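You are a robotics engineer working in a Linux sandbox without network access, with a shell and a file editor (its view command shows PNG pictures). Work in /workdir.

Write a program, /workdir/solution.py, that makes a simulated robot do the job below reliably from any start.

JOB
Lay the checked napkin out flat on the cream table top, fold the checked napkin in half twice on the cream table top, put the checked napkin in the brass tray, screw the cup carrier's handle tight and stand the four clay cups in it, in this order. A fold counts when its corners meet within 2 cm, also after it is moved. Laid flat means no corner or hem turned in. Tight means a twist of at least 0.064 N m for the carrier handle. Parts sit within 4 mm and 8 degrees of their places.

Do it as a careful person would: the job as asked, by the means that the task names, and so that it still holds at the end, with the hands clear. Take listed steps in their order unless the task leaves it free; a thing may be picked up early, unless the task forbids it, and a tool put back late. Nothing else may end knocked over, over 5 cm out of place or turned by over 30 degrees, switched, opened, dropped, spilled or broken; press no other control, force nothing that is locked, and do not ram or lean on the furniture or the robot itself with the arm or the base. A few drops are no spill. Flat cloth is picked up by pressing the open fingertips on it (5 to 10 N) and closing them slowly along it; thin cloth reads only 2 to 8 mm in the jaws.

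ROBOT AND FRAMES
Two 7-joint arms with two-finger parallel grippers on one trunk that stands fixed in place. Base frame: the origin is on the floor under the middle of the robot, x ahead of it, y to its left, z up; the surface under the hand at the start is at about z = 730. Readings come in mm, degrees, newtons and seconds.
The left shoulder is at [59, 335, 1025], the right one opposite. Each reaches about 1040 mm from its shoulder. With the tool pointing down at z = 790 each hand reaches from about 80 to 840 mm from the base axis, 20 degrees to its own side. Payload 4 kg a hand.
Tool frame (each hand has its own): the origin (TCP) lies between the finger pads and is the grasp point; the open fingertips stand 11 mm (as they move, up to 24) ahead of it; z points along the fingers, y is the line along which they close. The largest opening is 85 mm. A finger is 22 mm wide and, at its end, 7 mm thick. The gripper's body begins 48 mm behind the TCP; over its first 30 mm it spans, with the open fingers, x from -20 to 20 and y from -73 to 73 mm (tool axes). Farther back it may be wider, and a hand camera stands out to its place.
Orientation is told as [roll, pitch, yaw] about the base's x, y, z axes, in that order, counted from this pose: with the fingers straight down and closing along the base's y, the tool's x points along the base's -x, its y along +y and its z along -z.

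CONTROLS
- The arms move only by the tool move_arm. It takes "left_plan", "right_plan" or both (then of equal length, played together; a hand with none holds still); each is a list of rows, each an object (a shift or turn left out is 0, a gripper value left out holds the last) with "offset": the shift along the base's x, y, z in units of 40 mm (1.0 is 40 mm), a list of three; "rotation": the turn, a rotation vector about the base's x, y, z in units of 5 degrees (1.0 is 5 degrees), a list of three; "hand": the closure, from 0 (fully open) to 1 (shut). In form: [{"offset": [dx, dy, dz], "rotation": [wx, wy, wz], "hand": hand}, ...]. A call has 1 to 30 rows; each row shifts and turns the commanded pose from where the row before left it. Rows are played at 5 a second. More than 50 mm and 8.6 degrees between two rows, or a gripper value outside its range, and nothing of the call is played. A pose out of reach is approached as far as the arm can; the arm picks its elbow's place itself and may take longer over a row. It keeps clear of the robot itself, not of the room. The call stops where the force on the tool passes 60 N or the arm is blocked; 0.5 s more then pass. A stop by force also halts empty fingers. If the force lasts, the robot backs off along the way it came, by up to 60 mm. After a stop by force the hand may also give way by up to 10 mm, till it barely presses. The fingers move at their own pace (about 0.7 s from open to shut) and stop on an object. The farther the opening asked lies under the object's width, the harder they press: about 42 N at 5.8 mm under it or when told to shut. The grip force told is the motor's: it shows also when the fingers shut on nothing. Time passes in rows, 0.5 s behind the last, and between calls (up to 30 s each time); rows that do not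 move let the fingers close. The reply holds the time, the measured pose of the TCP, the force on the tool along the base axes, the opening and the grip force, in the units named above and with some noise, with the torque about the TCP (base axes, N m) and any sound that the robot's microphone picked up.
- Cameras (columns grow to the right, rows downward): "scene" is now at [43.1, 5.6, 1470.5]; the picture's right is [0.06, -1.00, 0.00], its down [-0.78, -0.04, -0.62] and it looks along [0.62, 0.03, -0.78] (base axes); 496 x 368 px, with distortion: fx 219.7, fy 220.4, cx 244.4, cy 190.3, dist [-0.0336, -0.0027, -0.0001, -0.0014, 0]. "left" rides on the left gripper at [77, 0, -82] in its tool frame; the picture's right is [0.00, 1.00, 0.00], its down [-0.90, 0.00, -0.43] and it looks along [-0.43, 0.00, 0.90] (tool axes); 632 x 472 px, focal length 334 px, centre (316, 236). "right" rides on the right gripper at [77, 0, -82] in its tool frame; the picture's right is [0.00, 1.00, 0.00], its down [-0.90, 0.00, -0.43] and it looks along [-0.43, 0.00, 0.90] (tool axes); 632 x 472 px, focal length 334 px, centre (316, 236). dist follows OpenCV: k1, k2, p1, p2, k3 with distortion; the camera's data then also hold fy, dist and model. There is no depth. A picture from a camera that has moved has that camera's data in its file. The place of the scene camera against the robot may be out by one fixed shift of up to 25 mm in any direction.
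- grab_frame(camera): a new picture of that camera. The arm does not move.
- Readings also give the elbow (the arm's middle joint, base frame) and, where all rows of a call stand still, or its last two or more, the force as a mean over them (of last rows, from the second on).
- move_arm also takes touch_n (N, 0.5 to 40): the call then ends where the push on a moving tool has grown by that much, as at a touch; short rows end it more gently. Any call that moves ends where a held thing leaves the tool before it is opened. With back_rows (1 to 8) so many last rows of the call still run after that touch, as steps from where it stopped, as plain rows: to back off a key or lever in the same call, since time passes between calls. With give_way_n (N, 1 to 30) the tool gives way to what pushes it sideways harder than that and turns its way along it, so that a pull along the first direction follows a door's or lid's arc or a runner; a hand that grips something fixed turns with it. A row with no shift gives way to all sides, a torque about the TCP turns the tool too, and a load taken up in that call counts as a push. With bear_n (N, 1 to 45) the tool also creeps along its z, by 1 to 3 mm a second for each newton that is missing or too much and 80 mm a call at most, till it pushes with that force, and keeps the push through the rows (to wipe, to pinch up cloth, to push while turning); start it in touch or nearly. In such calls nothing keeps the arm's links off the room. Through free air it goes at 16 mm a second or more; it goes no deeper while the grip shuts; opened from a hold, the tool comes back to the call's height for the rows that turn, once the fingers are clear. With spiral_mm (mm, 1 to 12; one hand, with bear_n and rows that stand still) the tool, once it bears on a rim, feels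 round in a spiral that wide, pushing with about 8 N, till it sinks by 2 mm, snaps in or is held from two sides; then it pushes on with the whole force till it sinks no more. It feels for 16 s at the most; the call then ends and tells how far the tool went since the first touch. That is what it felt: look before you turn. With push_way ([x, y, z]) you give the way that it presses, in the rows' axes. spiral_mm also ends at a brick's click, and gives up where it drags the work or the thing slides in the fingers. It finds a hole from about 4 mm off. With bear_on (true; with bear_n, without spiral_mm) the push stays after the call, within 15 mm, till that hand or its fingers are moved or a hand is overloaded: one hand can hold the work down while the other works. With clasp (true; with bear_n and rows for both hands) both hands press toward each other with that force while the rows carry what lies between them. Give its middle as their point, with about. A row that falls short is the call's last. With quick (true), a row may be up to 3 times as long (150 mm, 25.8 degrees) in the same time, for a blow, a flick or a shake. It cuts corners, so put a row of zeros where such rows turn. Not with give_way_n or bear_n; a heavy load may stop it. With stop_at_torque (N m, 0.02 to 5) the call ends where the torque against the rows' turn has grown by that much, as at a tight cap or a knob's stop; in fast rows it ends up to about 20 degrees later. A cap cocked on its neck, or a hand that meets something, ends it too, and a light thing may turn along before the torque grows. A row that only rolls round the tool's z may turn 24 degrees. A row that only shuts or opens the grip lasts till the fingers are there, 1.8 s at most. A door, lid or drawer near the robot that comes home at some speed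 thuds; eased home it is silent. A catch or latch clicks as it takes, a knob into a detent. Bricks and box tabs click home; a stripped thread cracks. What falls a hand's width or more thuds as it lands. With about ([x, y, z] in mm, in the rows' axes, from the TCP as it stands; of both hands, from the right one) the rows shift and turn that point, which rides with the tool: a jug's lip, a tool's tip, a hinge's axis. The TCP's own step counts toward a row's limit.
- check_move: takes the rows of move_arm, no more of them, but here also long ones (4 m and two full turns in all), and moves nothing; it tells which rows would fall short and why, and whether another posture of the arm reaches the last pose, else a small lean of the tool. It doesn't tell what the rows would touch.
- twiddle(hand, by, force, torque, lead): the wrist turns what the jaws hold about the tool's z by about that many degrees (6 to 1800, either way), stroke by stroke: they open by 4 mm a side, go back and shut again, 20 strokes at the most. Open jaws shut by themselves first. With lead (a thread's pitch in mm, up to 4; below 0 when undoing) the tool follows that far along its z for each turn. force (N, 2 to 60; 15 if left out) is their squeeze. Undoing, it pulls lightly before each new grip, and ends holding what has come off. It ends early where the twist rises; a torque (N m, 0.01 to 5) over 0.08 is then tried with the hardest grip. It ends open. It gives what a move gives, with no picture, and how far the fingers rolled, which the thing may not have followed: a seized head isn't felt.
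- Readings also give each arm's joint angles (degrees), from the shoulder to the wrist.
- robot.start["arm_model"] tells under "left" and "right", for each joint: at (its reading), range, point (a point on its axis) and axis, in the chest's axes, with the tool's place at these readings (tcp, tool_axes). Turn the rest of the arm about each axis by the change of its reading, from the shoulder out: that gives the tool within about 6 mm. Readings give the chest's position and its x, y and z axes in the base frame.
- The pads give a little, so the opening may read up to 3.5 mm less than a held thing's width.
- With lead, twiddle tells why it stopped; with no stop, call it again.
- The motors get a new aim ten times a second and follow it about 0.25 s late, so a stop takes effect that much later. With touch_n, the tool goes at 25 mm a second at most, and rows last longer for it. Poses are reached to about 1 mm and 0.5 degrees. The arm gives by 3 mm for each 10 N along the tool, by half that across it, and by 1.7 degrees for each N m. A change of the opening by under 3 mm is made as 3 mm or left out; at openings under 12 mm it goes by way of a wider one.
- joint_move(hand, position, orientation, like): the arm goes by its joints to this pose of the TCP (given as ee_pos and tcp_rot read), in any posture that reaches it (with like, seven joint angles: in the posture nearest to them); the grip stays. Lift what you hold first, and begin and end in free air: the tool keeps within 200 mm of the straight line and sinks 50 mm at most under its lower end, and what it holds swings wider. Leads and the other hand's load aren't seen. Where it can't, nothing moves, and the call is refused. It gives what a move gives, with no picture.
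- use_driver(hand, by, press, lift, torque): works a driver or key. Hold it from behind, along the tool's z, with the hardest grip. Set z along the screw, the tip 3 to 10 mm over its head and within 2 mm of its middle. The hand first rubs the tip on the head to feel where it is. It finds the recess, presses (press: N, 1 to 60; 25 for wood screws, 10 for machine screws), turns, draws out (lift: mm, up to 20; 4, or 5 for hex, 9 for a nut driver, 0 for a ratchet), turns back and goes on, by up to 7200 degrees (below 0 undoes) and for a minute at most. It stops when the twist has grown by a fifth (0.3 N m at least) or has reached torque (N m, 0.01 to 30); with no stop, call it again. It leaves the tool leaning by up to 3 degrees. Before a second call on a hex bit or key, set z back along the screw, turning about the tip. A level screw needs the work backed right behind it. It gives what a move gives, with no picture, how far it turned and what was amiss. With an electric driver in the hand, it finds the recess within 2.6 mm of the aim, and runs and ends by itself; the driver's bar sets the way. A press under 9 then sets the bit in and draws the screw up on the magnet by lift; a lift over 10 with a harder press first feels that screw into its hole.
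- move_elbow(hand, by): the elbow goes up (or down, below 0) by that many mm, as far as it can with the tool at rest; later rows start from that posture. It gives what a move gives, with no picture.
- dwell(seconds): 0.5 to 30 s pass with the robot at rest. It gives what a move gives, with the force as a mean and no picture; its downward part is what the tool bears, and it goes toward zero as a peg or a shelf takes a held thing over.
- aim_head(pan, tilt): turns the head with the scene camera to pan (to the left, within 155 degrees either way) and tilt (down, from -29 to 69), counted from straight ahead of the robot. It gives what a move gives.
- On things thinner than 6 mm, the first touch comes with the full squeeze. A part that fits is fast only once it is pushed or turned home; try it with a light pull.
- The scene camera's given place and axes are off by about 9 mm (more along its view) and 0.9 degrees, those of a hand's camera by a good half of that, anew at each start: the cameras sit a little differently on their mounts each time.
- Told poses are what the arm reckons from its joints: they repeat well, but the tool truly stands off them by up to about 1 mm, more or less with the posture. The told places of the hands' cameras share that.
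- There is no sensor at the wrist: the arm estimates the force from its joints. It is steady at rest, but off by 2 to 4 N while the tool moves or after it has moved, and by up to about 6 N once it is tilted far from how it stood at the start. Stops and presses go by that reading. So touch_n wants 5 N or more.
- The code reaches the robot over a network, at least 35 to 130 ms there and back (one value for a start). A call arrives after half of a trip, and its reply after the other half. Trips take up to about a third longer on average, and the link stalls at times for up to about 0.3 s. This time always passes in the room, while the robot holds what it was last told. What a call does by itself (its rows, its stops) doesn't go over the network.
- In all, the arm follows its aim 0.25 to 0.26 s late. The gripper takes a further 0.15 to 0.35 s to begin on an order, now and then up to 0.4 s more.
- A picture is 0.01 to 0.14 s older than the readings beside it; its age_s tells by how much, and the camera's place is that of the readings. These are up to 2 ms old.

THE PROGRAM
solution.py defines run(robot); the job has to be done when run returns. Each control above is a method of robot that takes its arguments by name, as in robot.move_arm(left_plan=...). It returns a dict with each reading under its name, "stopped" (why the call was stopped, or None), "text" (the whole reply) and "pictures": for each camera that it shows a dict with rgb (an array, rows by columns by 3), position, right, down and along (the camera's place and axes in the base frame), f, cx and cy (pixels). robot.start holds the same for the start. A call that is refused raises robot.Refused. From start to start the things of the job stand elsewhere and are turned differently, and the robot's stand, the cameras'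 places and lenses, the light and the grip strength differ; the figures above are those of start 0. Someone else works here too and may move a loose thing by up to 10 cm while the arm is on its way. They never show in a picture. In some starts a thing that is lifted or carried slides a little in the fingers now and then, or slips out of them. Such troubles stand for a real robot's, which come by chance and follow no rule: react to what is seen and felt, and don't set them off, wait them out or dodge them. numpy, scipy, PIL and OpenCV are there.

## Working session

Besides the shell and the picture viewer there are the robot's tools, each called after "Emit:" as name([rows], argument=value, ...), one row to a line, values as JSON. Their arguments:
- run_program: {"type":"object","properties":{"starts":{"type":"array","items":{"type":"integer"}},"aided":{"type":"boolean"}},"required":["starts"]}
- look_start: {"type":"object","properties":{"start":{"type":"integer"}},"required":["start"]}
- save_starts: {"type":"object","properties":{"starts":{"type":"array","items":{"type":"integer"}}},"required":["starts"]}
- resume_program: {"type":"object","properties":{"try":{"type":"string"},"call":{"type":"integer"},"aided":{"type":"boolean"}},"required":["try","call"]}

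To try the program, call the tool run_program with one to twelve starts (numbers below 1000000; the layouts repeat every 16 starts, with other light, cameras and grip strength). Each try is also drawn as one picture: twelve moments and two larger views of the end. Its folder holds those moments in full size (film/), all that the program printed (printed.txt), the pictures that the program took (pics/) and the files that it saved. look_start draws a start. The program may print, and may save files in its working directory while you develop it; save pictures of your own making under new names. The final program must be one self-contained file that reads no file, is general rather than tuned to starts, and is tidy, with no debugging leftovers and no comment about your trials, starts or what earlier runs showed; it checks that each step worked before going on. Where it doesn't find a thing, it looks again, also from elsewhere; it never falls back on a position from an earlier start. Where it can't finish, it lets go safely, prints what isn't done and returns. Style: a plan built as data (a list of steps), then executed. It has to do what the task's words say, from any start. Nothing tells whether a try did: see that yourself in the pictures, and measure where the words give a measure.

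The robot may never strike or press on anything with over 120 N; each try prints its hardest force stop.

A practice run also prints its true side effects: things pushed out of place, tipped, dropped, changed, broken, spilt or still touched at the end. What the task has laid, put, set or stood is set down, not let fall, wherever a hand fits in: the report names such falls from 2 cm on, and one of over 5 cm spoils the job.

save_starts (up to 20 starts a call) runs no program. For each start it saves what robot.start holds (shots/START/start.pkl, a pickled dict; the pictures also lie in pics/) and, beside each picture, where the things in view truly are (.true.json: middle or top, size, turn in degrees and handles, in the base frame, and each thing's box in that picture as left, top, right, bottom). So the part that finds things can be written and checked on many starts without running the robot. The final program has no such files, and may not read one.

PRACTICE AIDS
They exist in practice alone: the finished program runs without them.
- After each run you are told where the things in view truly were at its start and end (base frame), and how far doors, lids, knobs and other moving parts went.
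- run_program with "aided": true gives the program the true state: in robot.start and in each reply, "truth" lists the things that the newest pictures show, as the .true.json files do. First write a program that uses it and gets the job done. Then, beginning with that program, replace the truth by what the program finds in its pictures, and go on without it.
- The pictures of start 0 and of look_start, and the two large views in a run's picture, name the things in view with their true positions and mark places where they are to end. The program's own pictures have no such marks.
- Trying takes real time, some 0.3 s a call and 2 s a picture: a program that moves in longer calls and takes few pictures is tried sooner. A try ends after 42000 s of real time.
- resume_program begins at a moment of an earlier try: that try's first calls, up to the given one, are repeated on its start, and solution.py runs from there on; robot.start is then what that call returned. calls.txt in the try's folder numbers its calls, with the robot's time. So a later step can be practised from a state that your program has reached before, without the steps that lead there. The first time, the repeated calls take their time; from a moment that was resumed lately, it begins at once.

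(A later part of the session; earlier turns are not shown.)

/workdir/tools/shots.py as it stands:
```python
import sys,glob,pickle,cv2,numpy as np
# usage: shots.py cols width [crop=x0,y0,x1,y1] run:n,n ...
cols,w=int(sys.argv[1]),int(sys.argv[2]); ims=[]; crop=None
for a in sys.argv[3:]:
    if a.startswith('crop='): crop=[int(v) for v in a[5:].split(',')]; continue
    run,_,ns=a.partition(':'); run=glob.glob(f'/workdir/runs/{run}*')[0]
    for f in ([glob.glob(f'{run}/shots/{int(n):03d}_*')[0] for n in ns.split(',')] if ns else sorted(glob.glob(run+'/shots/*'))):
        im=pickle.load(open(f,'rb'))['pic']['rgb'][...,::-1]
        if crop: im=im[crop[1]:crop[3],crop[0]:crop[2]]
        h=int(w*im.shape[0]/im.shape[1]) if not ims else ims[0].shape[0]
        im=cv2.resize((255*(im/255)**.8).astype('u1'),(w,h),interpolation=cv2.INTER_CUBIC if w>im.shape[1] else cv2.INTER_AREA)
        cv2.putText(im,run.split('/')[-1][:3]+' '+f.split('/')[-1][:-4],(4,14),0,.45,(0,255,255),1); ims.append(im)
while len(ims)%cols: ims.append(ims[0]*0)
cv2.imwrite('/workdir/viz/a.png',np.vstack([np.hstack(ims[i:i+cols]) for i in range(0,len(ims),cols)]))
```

Emit:
resume_program(try="041_start16", call=56, aided=true)

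```text
start 16: the program ran to its end; ended at 177 s after 22 calls; force stops 0; side effects: none; picture: runs/045_start16/film.png
truly, at the start (base frame, mm): checked napkin middle [735.0, -15.0, 744.0], its own corners [[762.0, 96.0, 731.0], [695.0, 3.0, 730.0], [736.0, -142.0, 731.0], [808.0, 0.0, 731.0]], 18% lying open; cream table top top [720.0, 10.0, 730.0], turned -90.0 degrees; tea tray top [664.0, -310.0, 734.0], turned -96.0 degrees; cup carrier middle [507.0, 379.0, 753.0], turned -86.0 degrees; clay tea cup middle [649.0, 368.0, 762.0], turned -130.0 degrees; clay tea cup middle [615.0, 230.0, 762.0], turned 62.0 degrees; clay tea cup middle [718.0, 151.0, 762.0], turned 53.0 degrees; clay tea cup middle [741.0, 395.0, 762.0], turned -174.0 degrees; carrier handle middle [739.0, 288.0, 793.0], turned -99.0 degrees; brass tray middle [664.0, -310.0, 741.0], turned -96.0 degrees; carrier leaflet middle [921.0, 254.0, 863.0], turned -89.0 degrees
truly, at the end (base frame, mm): checked napkin middle [570.0, -96.0, 737.0], its own corners [[636.0, -184.0, 741.0], [627.0, -186.0, 732.0], [662.0, -168.0, 734.0], [628.0, -180.0, 731.0]], 24% lying open; cream table top top [720.0, 10.0, 730.0], turned -90.0 degrees; tea tray top [904.0, -336.0, 734.0], turned -90.0 degrees; cup carrier middle [507.0, 379.0, 753.0], turned -86.0 degrees; clay tea cup middle [649.0, 368.0, 762.0], turned -130.0 degrees; clay tea cup middle [615.0, 230.0, 762.0], turned 62.0 degrees; clay tea cup middle [774.0, 179.0, 762.0], turned 54.0 degrees; clay tea cup middle [741.0, 395.0, 762.0], turned -174.0 degrees; carrier handle middle [739.0, 288.0, 793.0], turned -99.0 degrees; carrier leaflet middle [921.0, 254.0, 863.0], turned -89.0 degrees
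Hold(span=135.01594177627686,yaws=(150,30)) [[23,-10,12],[15,-19,5],[-315,-25,4],[-309,-18,8]]
   pinch l[20,-9] y242 l8 w0.9 f38 r[25,-144] y122 l2 w1.9 f39
  [6] rt101 pinched  [[12,-19,4],[12,-21,1],[-301,-28,4],[-294,-23,8]] w0.9/1.9 f38/39
  [8] rt130 lifted  [[12,-19,34],[12,-21,28],[-289,-28,4],[-282,-23,8]] w0.9/1.9 f39/39
  [10] rt228 hang  [[10,-20,348],[13,-21,343],[11,-11,36],[12,-17,57]] w0.9/1.9 f39/38
  [12] rt320 zig  [[10,-20,124],[11,-21,118],[238,-20,5],[206,-30,1]] w0.9/1.9 f39/39
  [14] rt411 zag 57 [[11,-19,51],[11,-21,44],[45,-19,5],[14,-30,1]] w0.9/1.9 f39/39
  [17] rt468 placed 35 [[10,-19,9],[10,-21,4],[36,-4,4],[3,-16,1]] w0.9/1.9 f39/39
  [20] rt541 released 39 [[12,-21,11],[3,-23,2],[38,-5,4],[4,-17,1]] w34.7/34.1 f0/0
[22] nap 0.24 s[172,162,157,160] b[5,9,7,4] | GAP 39 [[3,-10,0,1],[1,-11,-6,2],[2,24,12,4],[0,-2,-4,11]]
```

```bash
cd /workdir; python3 tools/shots.py 4 400 045
```

```text
(no output)
```

View /workdir/viz/a.png

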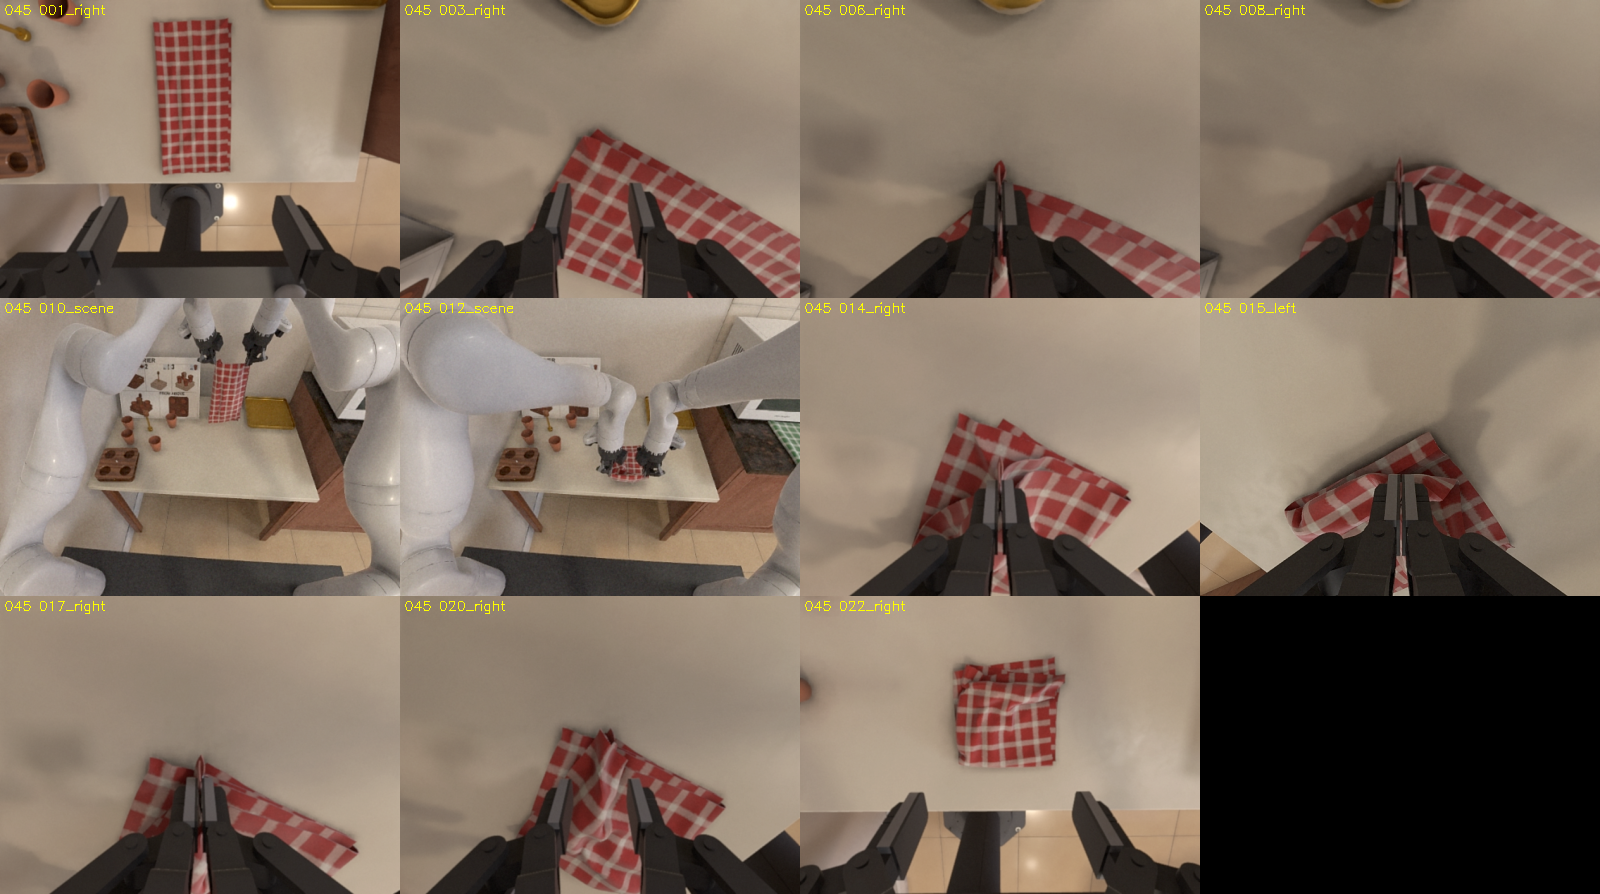

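```bash
cd /workdir; wc -l src/*.py tools/*.py
```

```text
   287 src/carrier.py
   152 src/cell.py
   264 src/cloth.py
    76 src/dev.py
    38 src/dev2.py
    33 src/devcar.py
    34 src/devjob.py
    44 src/devrun.py
    17 src/exp.py
    15 src/exp2.py
     8 src/exp3.py
   416 src/find.py
    81 src/job.py
   252 src/motion.py
   113 src/sight.py
    13 tools/build.py
    20 tools/bundles.py
    12 tools/cuptest.py
    17 tools/data.py
     7 tools/ed.py
    27 tools/fitfinger.py
    40 tools/fitfinger2.py
    30 tools/kin.py
    24 tools/nap_end.py
    23 tools/nap_sheet.py
    11 tools/naps.py
    30 tools/napview.py
    23 tools/plancheck.py
    21 tools/rect.py
    13 tools/sheet.py
    14 tools/shots.py
     3 tools/stack.py
    19 tools/testfind.py
     9 tools/truth_summary.py
  2186 total
```

```bash
cd /workdir; cat src/cloth.py
```

```text
from cell import *

# --- The napkin ---
CORNER_DEPTH, CORNER_OPENING, HEM_SPAN, WIDEST_SPAN = 17.0, 30.0, 295.0, 335.0
PINCH_FORCE, SMOOTH_FORCE, LEAST_CLOTH, MOST_CLOTH = 7.0, 4.0, 0.5, 16.0
FOLD_ALLOWANCES = (0.0, 0.0)    # the trailing half comes out longer, so it is taken shorter
AWAY, TOWARD = 1, -1
# Ways to lay a hem: where it ends (x from the table's middle), and the path as (mm before the end, height, speed).
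HEM_LAYS = {AWAY: (35, [(380, 350, 240), (380, 170, 200), (120, 60, 200), (0, 5, 140)]),
            TOWARD: (-277, [(430, 350, 240), (430, 325, 100), (260, 250, 200), (60, 60, 200), (0, 4, 120)])}


@dataclass(frozen=True)
class Hold:
    """Two hands on one cloth: how far apart they are, and their yaws counted from the line right to left."""
    span: float
    yaws: tuple

    def poses(self, middle, line=90.0, width=None):
        return {side: reachable(side, Pose(middle + sign * self.span / 2 * heading(line), line + yaw, width=width))
                for side, sign, yaw in zip((LEFT, RIGHT), (1, -1), self.yaws)}

    def path(self, end, lead, points, line=90.0):
        return [Leg(self.poses(end - back * lead + height * UP, line), speed) for back, height, speed in points]


def lane(cell):
    """The y of the napkin's middle at which it keeps clear of what stands on the left."""
    limits = [cell.table[1] - 115, cell.handle[1] - 255, cell.carrier[0][1] - 310] + [cup[1] - 230 for cup in cell.cups]
    return max(min(limits), cell.table[1] - 220)


def see_napkin(cell, near=None, height=490):
    """Finds the napkin, at first looking from that high over the point or over the napkin's lane."""
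    def whole(look):
        napkin = find_napkin(look, cell.table, near[2] + 2)
        return napkin if napkin and napkin.whole else None

    near = at_height([cell.table[0] - 100, lane(cell)], TABLE_Z) if near is None else near
    cell.napkin = cell.search("the napkin", whole, RIGHT, near, height, {LEFT: cell.resting(LEFT)})
    return cell.napkin


def pinch(cell, poses, height=3.0, way=None):
    """Pinches the napkin with these hands, if it still lies where it was seen last. With a way,
    each hand first checks by its own camera where the stripes across that way are."""
    def over(mm):
        return {side: pose.but(tip=at_height(pose.tip, TABLE_Z + mm)) for side, pose in poses.items()}

    rig, before = cell.rig, cell.last_look
    cell.travel({side: reachable(side, pose) for side, pose in over(60).items()})
    for side, inward in ((RIGHT, 1),) if way is None else ((RIGHT, 1), (LEFT, -1)):
        look, pose = cell.look(side), over(1)[side]
        if has_moved("red", before, look, pose.tip):
            raise Trouble("the napkin has been moved")
        if way is not None:
            spot = pose.tip + 8 * inward * np.cross(UP, way)
            shift = wrap(to_stripe(look, spot, way) - to_stripe(before, spot, way), STRIPE_PERIOD)
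            poses = {**poses, side: pose.shifted(np.clip(shift, -4, 4) * way)}
    rig.reach(Leg(over(height), speed=140))
    rig.call("move_arm", bear_n=PINCH_FORCE, **{f"{side}_plan": [{}, {}, {"hand": 1.0}, {}] for side in poses})
    if not holds(rig):
        raise Trouble("the napkin is not in both hands")


def has_cloth(rig, side):
    return LEAST_CLOTH < rig.width(side) < MOST_CLOTH


def holds(rig):
    return has_cloth(rig, LEFT) and has_cloth(rig, RIGHT)


def corner_grips(cell, side, corner, turn):
    """The poses to pinch the corner if the hand is to turn by that much afterwards, each after its worth."""
    grips = []
    for flip, slant, lean in product((0, 180), (0, 25, -25), (0, 12, -12, 24, -24)):
        yaw = azimuth(corner.inward) + flip + slant
        with suppress(Trouble):
            pose = reachable(side, Pose(corner.tip + CORNER_DEPTH * corner.inward, yaw, lean * heading(yaw), CORNER_OPENING),
                             heading(yaw))
            roll = (yaw - arm_azimuth(side, pose)) % 360
            room = min(cell.clearance(pose, CORNER_OPENING), 12)
            if room > 2 and 15 < roll < 345 and 30 < roll + turn < 330:
                grips.append(((room - 12) / 6 - abs(slant) / 100 - abs(lean) / 100 - abs(roll + turn - 180) / 600, pose))
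    return grips


def choose_corners(cell, napkin, last_lead, missed):
    """The poses to pinch the two corners that look most like the ends of a hem, and the way to lay that hem."""
    choices = []
    for pair in combinations(napkin.corners(), 2):
        left, right = sorted(pair, key=lambda corner: -corner.tip[1])
        outward = (left.tip + right.tip) / 2 - napkin.middle
        lead = AWAY if outward @ np.cross(left.tip - right.tip, UP) > 0 else TOWARD
        worth = pair_score(left, right) + (0.7 * (lead != last_lead) if napkin.spread < 0.85 else 0.5 * (lead == AWAY))
        worth -= 0.6 * sum(apart(corner.tip, spot) < 30 for corner in pair for spot in missed)
        if apart(left.tip, right.tip) > 170:
            choices.append((worth, left, right, lead))
    best, chosen = -np.inf, None
    for worth, left, right, lead in sorted(choices, key=lambda choice: -choice[0]):
        if worth < best:
            break
        turn = 90 - azimuth(left.tip - right.tip)
        for first, second in product(corner_grips(cell, LEFT, left, turn), corner_grips(cell, RIGHT, right, turn)):
            poses = {LEFT: first[1], RIGHT: second[1]}
            if worth + first[0] + second[0] > best and hands_apart(poses) > 30:
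                best, chosen = worth + first[0] + second[0], (poses, lead)
    if not chosen:
        raise Trouble("no two corners of the napkin can be taken")
    return chosen


def lay_hem(cell, poses, lead):
    """Lifts the pinched corners, draws the cloth taut between them and lays it down behind them."""
    rig = cell.rig
    between = poses[LEFT].tip - poses[RIGHT].tip
    hold = Hold(np.linalg.norm(between) - 15, tuple(poses[side].yaw - azimuth(between) for side in (LEFT, RIGHT)))
    x, points = HEM_LAYS[lead]
    end = at_height([cell.table[0] + x, lane(cell)], TABLE_Z)
    lifted = at_height([cell.table[0] - 170, lane(cell)], TABLE_Z + 340)
    middle = poses[RIGHT].tip + between / 2
    rig.reach(Leg(hold.poses(middle + [-20, -25, 150], azimuth(between)), speed=200), Leg(hold.poses(lifted)))
    if hold.span < HEM_SPAN - 15:
        rig.move(Leg(replace(hold, span=WIDEST_SPAN).poses(lifted), speed=25), touch_n=5)
        hold = replace(hold, span=apart(rig.pose(LEFT).tip, rig.pose(RIGHT).tip) - 8)
    if abs(hold.span - HEM_SPAN) < 15:
        hold = replace(hold, span=HEM_SPAN)
    if not holds(rig):
        raise Trouble("the napkin has slipped out of a hand")
    rig.reach(*hold.path(end, lead * heading(0), points))
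    rig.call("move_arm", bear_n=SMOOTH_FORCE, **{
        f"{side}_plan": [{}, {}, {"offset": [0, sign * 7 / 40, 0], "hand": closure(CORNER_OPENING)}, {}, {}]
        for side, sign in ((LEFT, 1), (RIGHT, -1))})
    rig.reach(Leg({side: rig.pose(side).shifted(50 * UP) for side in (LEFT, RIGHT)}))


def is_flat(napkin):
    return (napkin.spread > 0.935 and side_lengths(napkin.quadrangle()).min() > NAPKIN_SIDE - 17
            and napkin.blunt().max() < 9)


def put_down(cell, side):
    """Lets go with the other hand, and lays out what hangs from this one."""
    rig, other = cell.rig, RIGHT if side == LEFT else LEFT
    if rig.pose(side).tip[2] > TABLE_Z + 40:
        spot = at_height([cell.table[0], lane(cell) + (100 if side == LEFT else -60)], TABLE_Z + 10)
        rig.move(Leg({other: rig.pose(other).but(width=30)}, rows=4))
        rig.move(Leg({other: cell.resting(other), side: reachable(side, Pose(spot + [-250, 0, 250], 180))}),
                 Leg({side: reachable(side, Pose(spot, 180))}, speed=180))


def drop_hold(cell):
    """Lets go of the napkin, low over the table."""
    for side in (LEFT, RIGHT):
        if has_cloth(cell.rig, side):
            put_down(cell, side)
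    cell.rig.move(Leg({side: cell.rig.pose(side).but(width=32) for side in (LEFT, RIGHT)}, rows=4))


def lay_flat(cell, lays=8):
    """Lays one hem after the other till the napkin is flat."""
    lead, missed = TOWARD, []
    napkin = see_napkin(cell)
    for _ in range(lays):
        if is_flat(napkin):
            return
        poses, way = choose_corners(cell, napkin, lead, missed)
        try:
            pinch(cell, poses)
            lay_hem(cell, poses, way)
            lead, missed = way, []
        except Trouble as trouble:
            print(f"Taking the napkin again: {trouble}.")
            missed += [pose.tip for side, pose in poses.items() if not has_cloth(cell.rig, side)]
            drop_hold(cell)
        napkin = see_napkin(cell)
    if not is_flat(napkin):
        raise Trouble("the napkin does not lie flat")


def drape(cell, hold, end, lead, line, hang, drag, nudge):
    """Lifts the pinched line of the cloth till both sides hang, and lays it at the end with them trailing."""
    rig = cell.rig
    left, right = rig.pose(LEFT).tip, rig.pose(RIGHT).tip
    rig.reach(Leg(hold.poses(at_height((left + right) / 2, TABLE_Z + 160), azimuth(left - right)), speed=200))
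    if not holds(rig):
        raise Trouble("the napkin has slipped out of a hand")
    points = [(hang + drag, hang + 30, 240), (hang + drag, hang, 100), (0.75 * hang, 0.72 * hang, 200), (45, 30, 200), (0, 7, 110)]
    rig.reach(*hold.path(end, lead, points, line), Leg(hold.poses(end + 7 * UP, line, 22), rows=2),
              Leg(hold.poses(end + 7 * UP, line), rows=2), *hold.path(end, lead, [(-nudge, 8, 50), (-nudge - 3, 60, 240)], line))


def pinch_across(cell, left, right, yaws, opening, lean=0.0):
    """Pinches the napkin at two points, with the jaws closing across the line between them.
    With a lean, the finger nearer to the robot comes down last."""
    hold, line = Hold(apart(left, right), yaws), azimuth(left - right)
    poses = hold.poses((left + right) / 2, line, opening)
    if lean:
        pinch(cell, {side: pose.but(lean=lean * heading(line + 90)) for side, pose in poses.items()}, 6)
    else:
        pinch(cell, poses, way=heading(line - 90))
    return hold


def is_folded(napkin, folds):
    """Whether the outline is that of the napkin after so many folds."""
    sides = side_lengths(napkin.box())[:2] - np.array([2 / folds, 1]) * NAPKIN_SIDE / 2
    return np.abs(sides).max() < 20 and napkin.spread > 0.85 / 2 ** folds


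def check_fold(cell, folds, near, height):
    if not is_folded(see_napkin(cell, near, height), folds):
        raise Trouble("its edges do not meet")
    cell.folds = folds


def fold_first(cell):
    """Lifts the middle line, turns it to point ahead and lays the doubled napkin toward the left."""
    left, right = (cloth_middle(cell.last_look, cell.napkin.quadrangle(), inset) for inset in (17, -17))
    across = unit(left - right)
    ahead = FOLD_ALLOWANCES[0] * np.cross(across, UP)
    hold = pinch_across(cell, left + 8 * across + ahead, right - 8 * across + ahead, (180, 180), 32)
    end = at_height([cell.table[0] - 123, lane(cell) + 105], TABLE_Z)
    drape(cell, hold, end, heading(90), 0, 165, 70, 18)
    check_fold(cell, 1, end - [0, 83, 0], 490)


def fold_second(cell):
    """Lifts the strip's middle and lays it down away from the robot."""
    corners = cell.napkin.quadrangle()
    along = unit(corners[2] - corners[3])
    across = np.cross(UP, along)
    left = cloth_middle(cell.last_look, corners, 17) + 5 * across - FOLD_ALLOWANCES[1] * along
    width = (corners[2:] - corners[:2]).mean(0) @ across
    hold = pinch_across(cell, left, left - (width - 24) * across, (180, 0), 28)
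    end = at_height([cell.table[0] - 60, lane(cell) + 70], TABLE_Z)
    drape(cell, hold, end, heading(0), 90, 165, 70, 18)
    check_fold(cell, 2, end - [83, 0, 0], 340)


def fetch_tray(cell):
    """Draws the tray up to where both hands reach over it."""
    slide_tray(cell, cell.tray[0], lambda tray: (at_height([630, lane(cell) - 165], TABLE_Z), 0.0))


def put_in_tray(cell):
    """Carries the folded napkin by its crease."""
    _, right, left, _ = see_napkin(cell, cell.napkin.middle, 340).quadrangle()
    across = unit(left - right)
    inside = 4 * np.cross(UP, across)
    hold = pinch_across(cell, left - 13 * across + inside, right + 15 * across + inside, (180, 0), 30, 16)
    middle, yaw = cell.tray
    drape(cell, hold, middle + 70 * heading(yaw) + TRAY_FLOOR * UP, heading(yaw), yaw + 90, 160, 70, 10)
    check_fold(cell, 2, middle + TRAY_FLOOR * UP, 340)
    cell.folded_away = True


def napkin_needs(cell):
    """The action that the napkin calls for as it lies now."""
    if cell.folds and is_folded(see_napkin(cell), cell.folds):
        return fold_second if cell.folds == 1 else fetch_tray
    cell.folds = 0
    return park_tray
```

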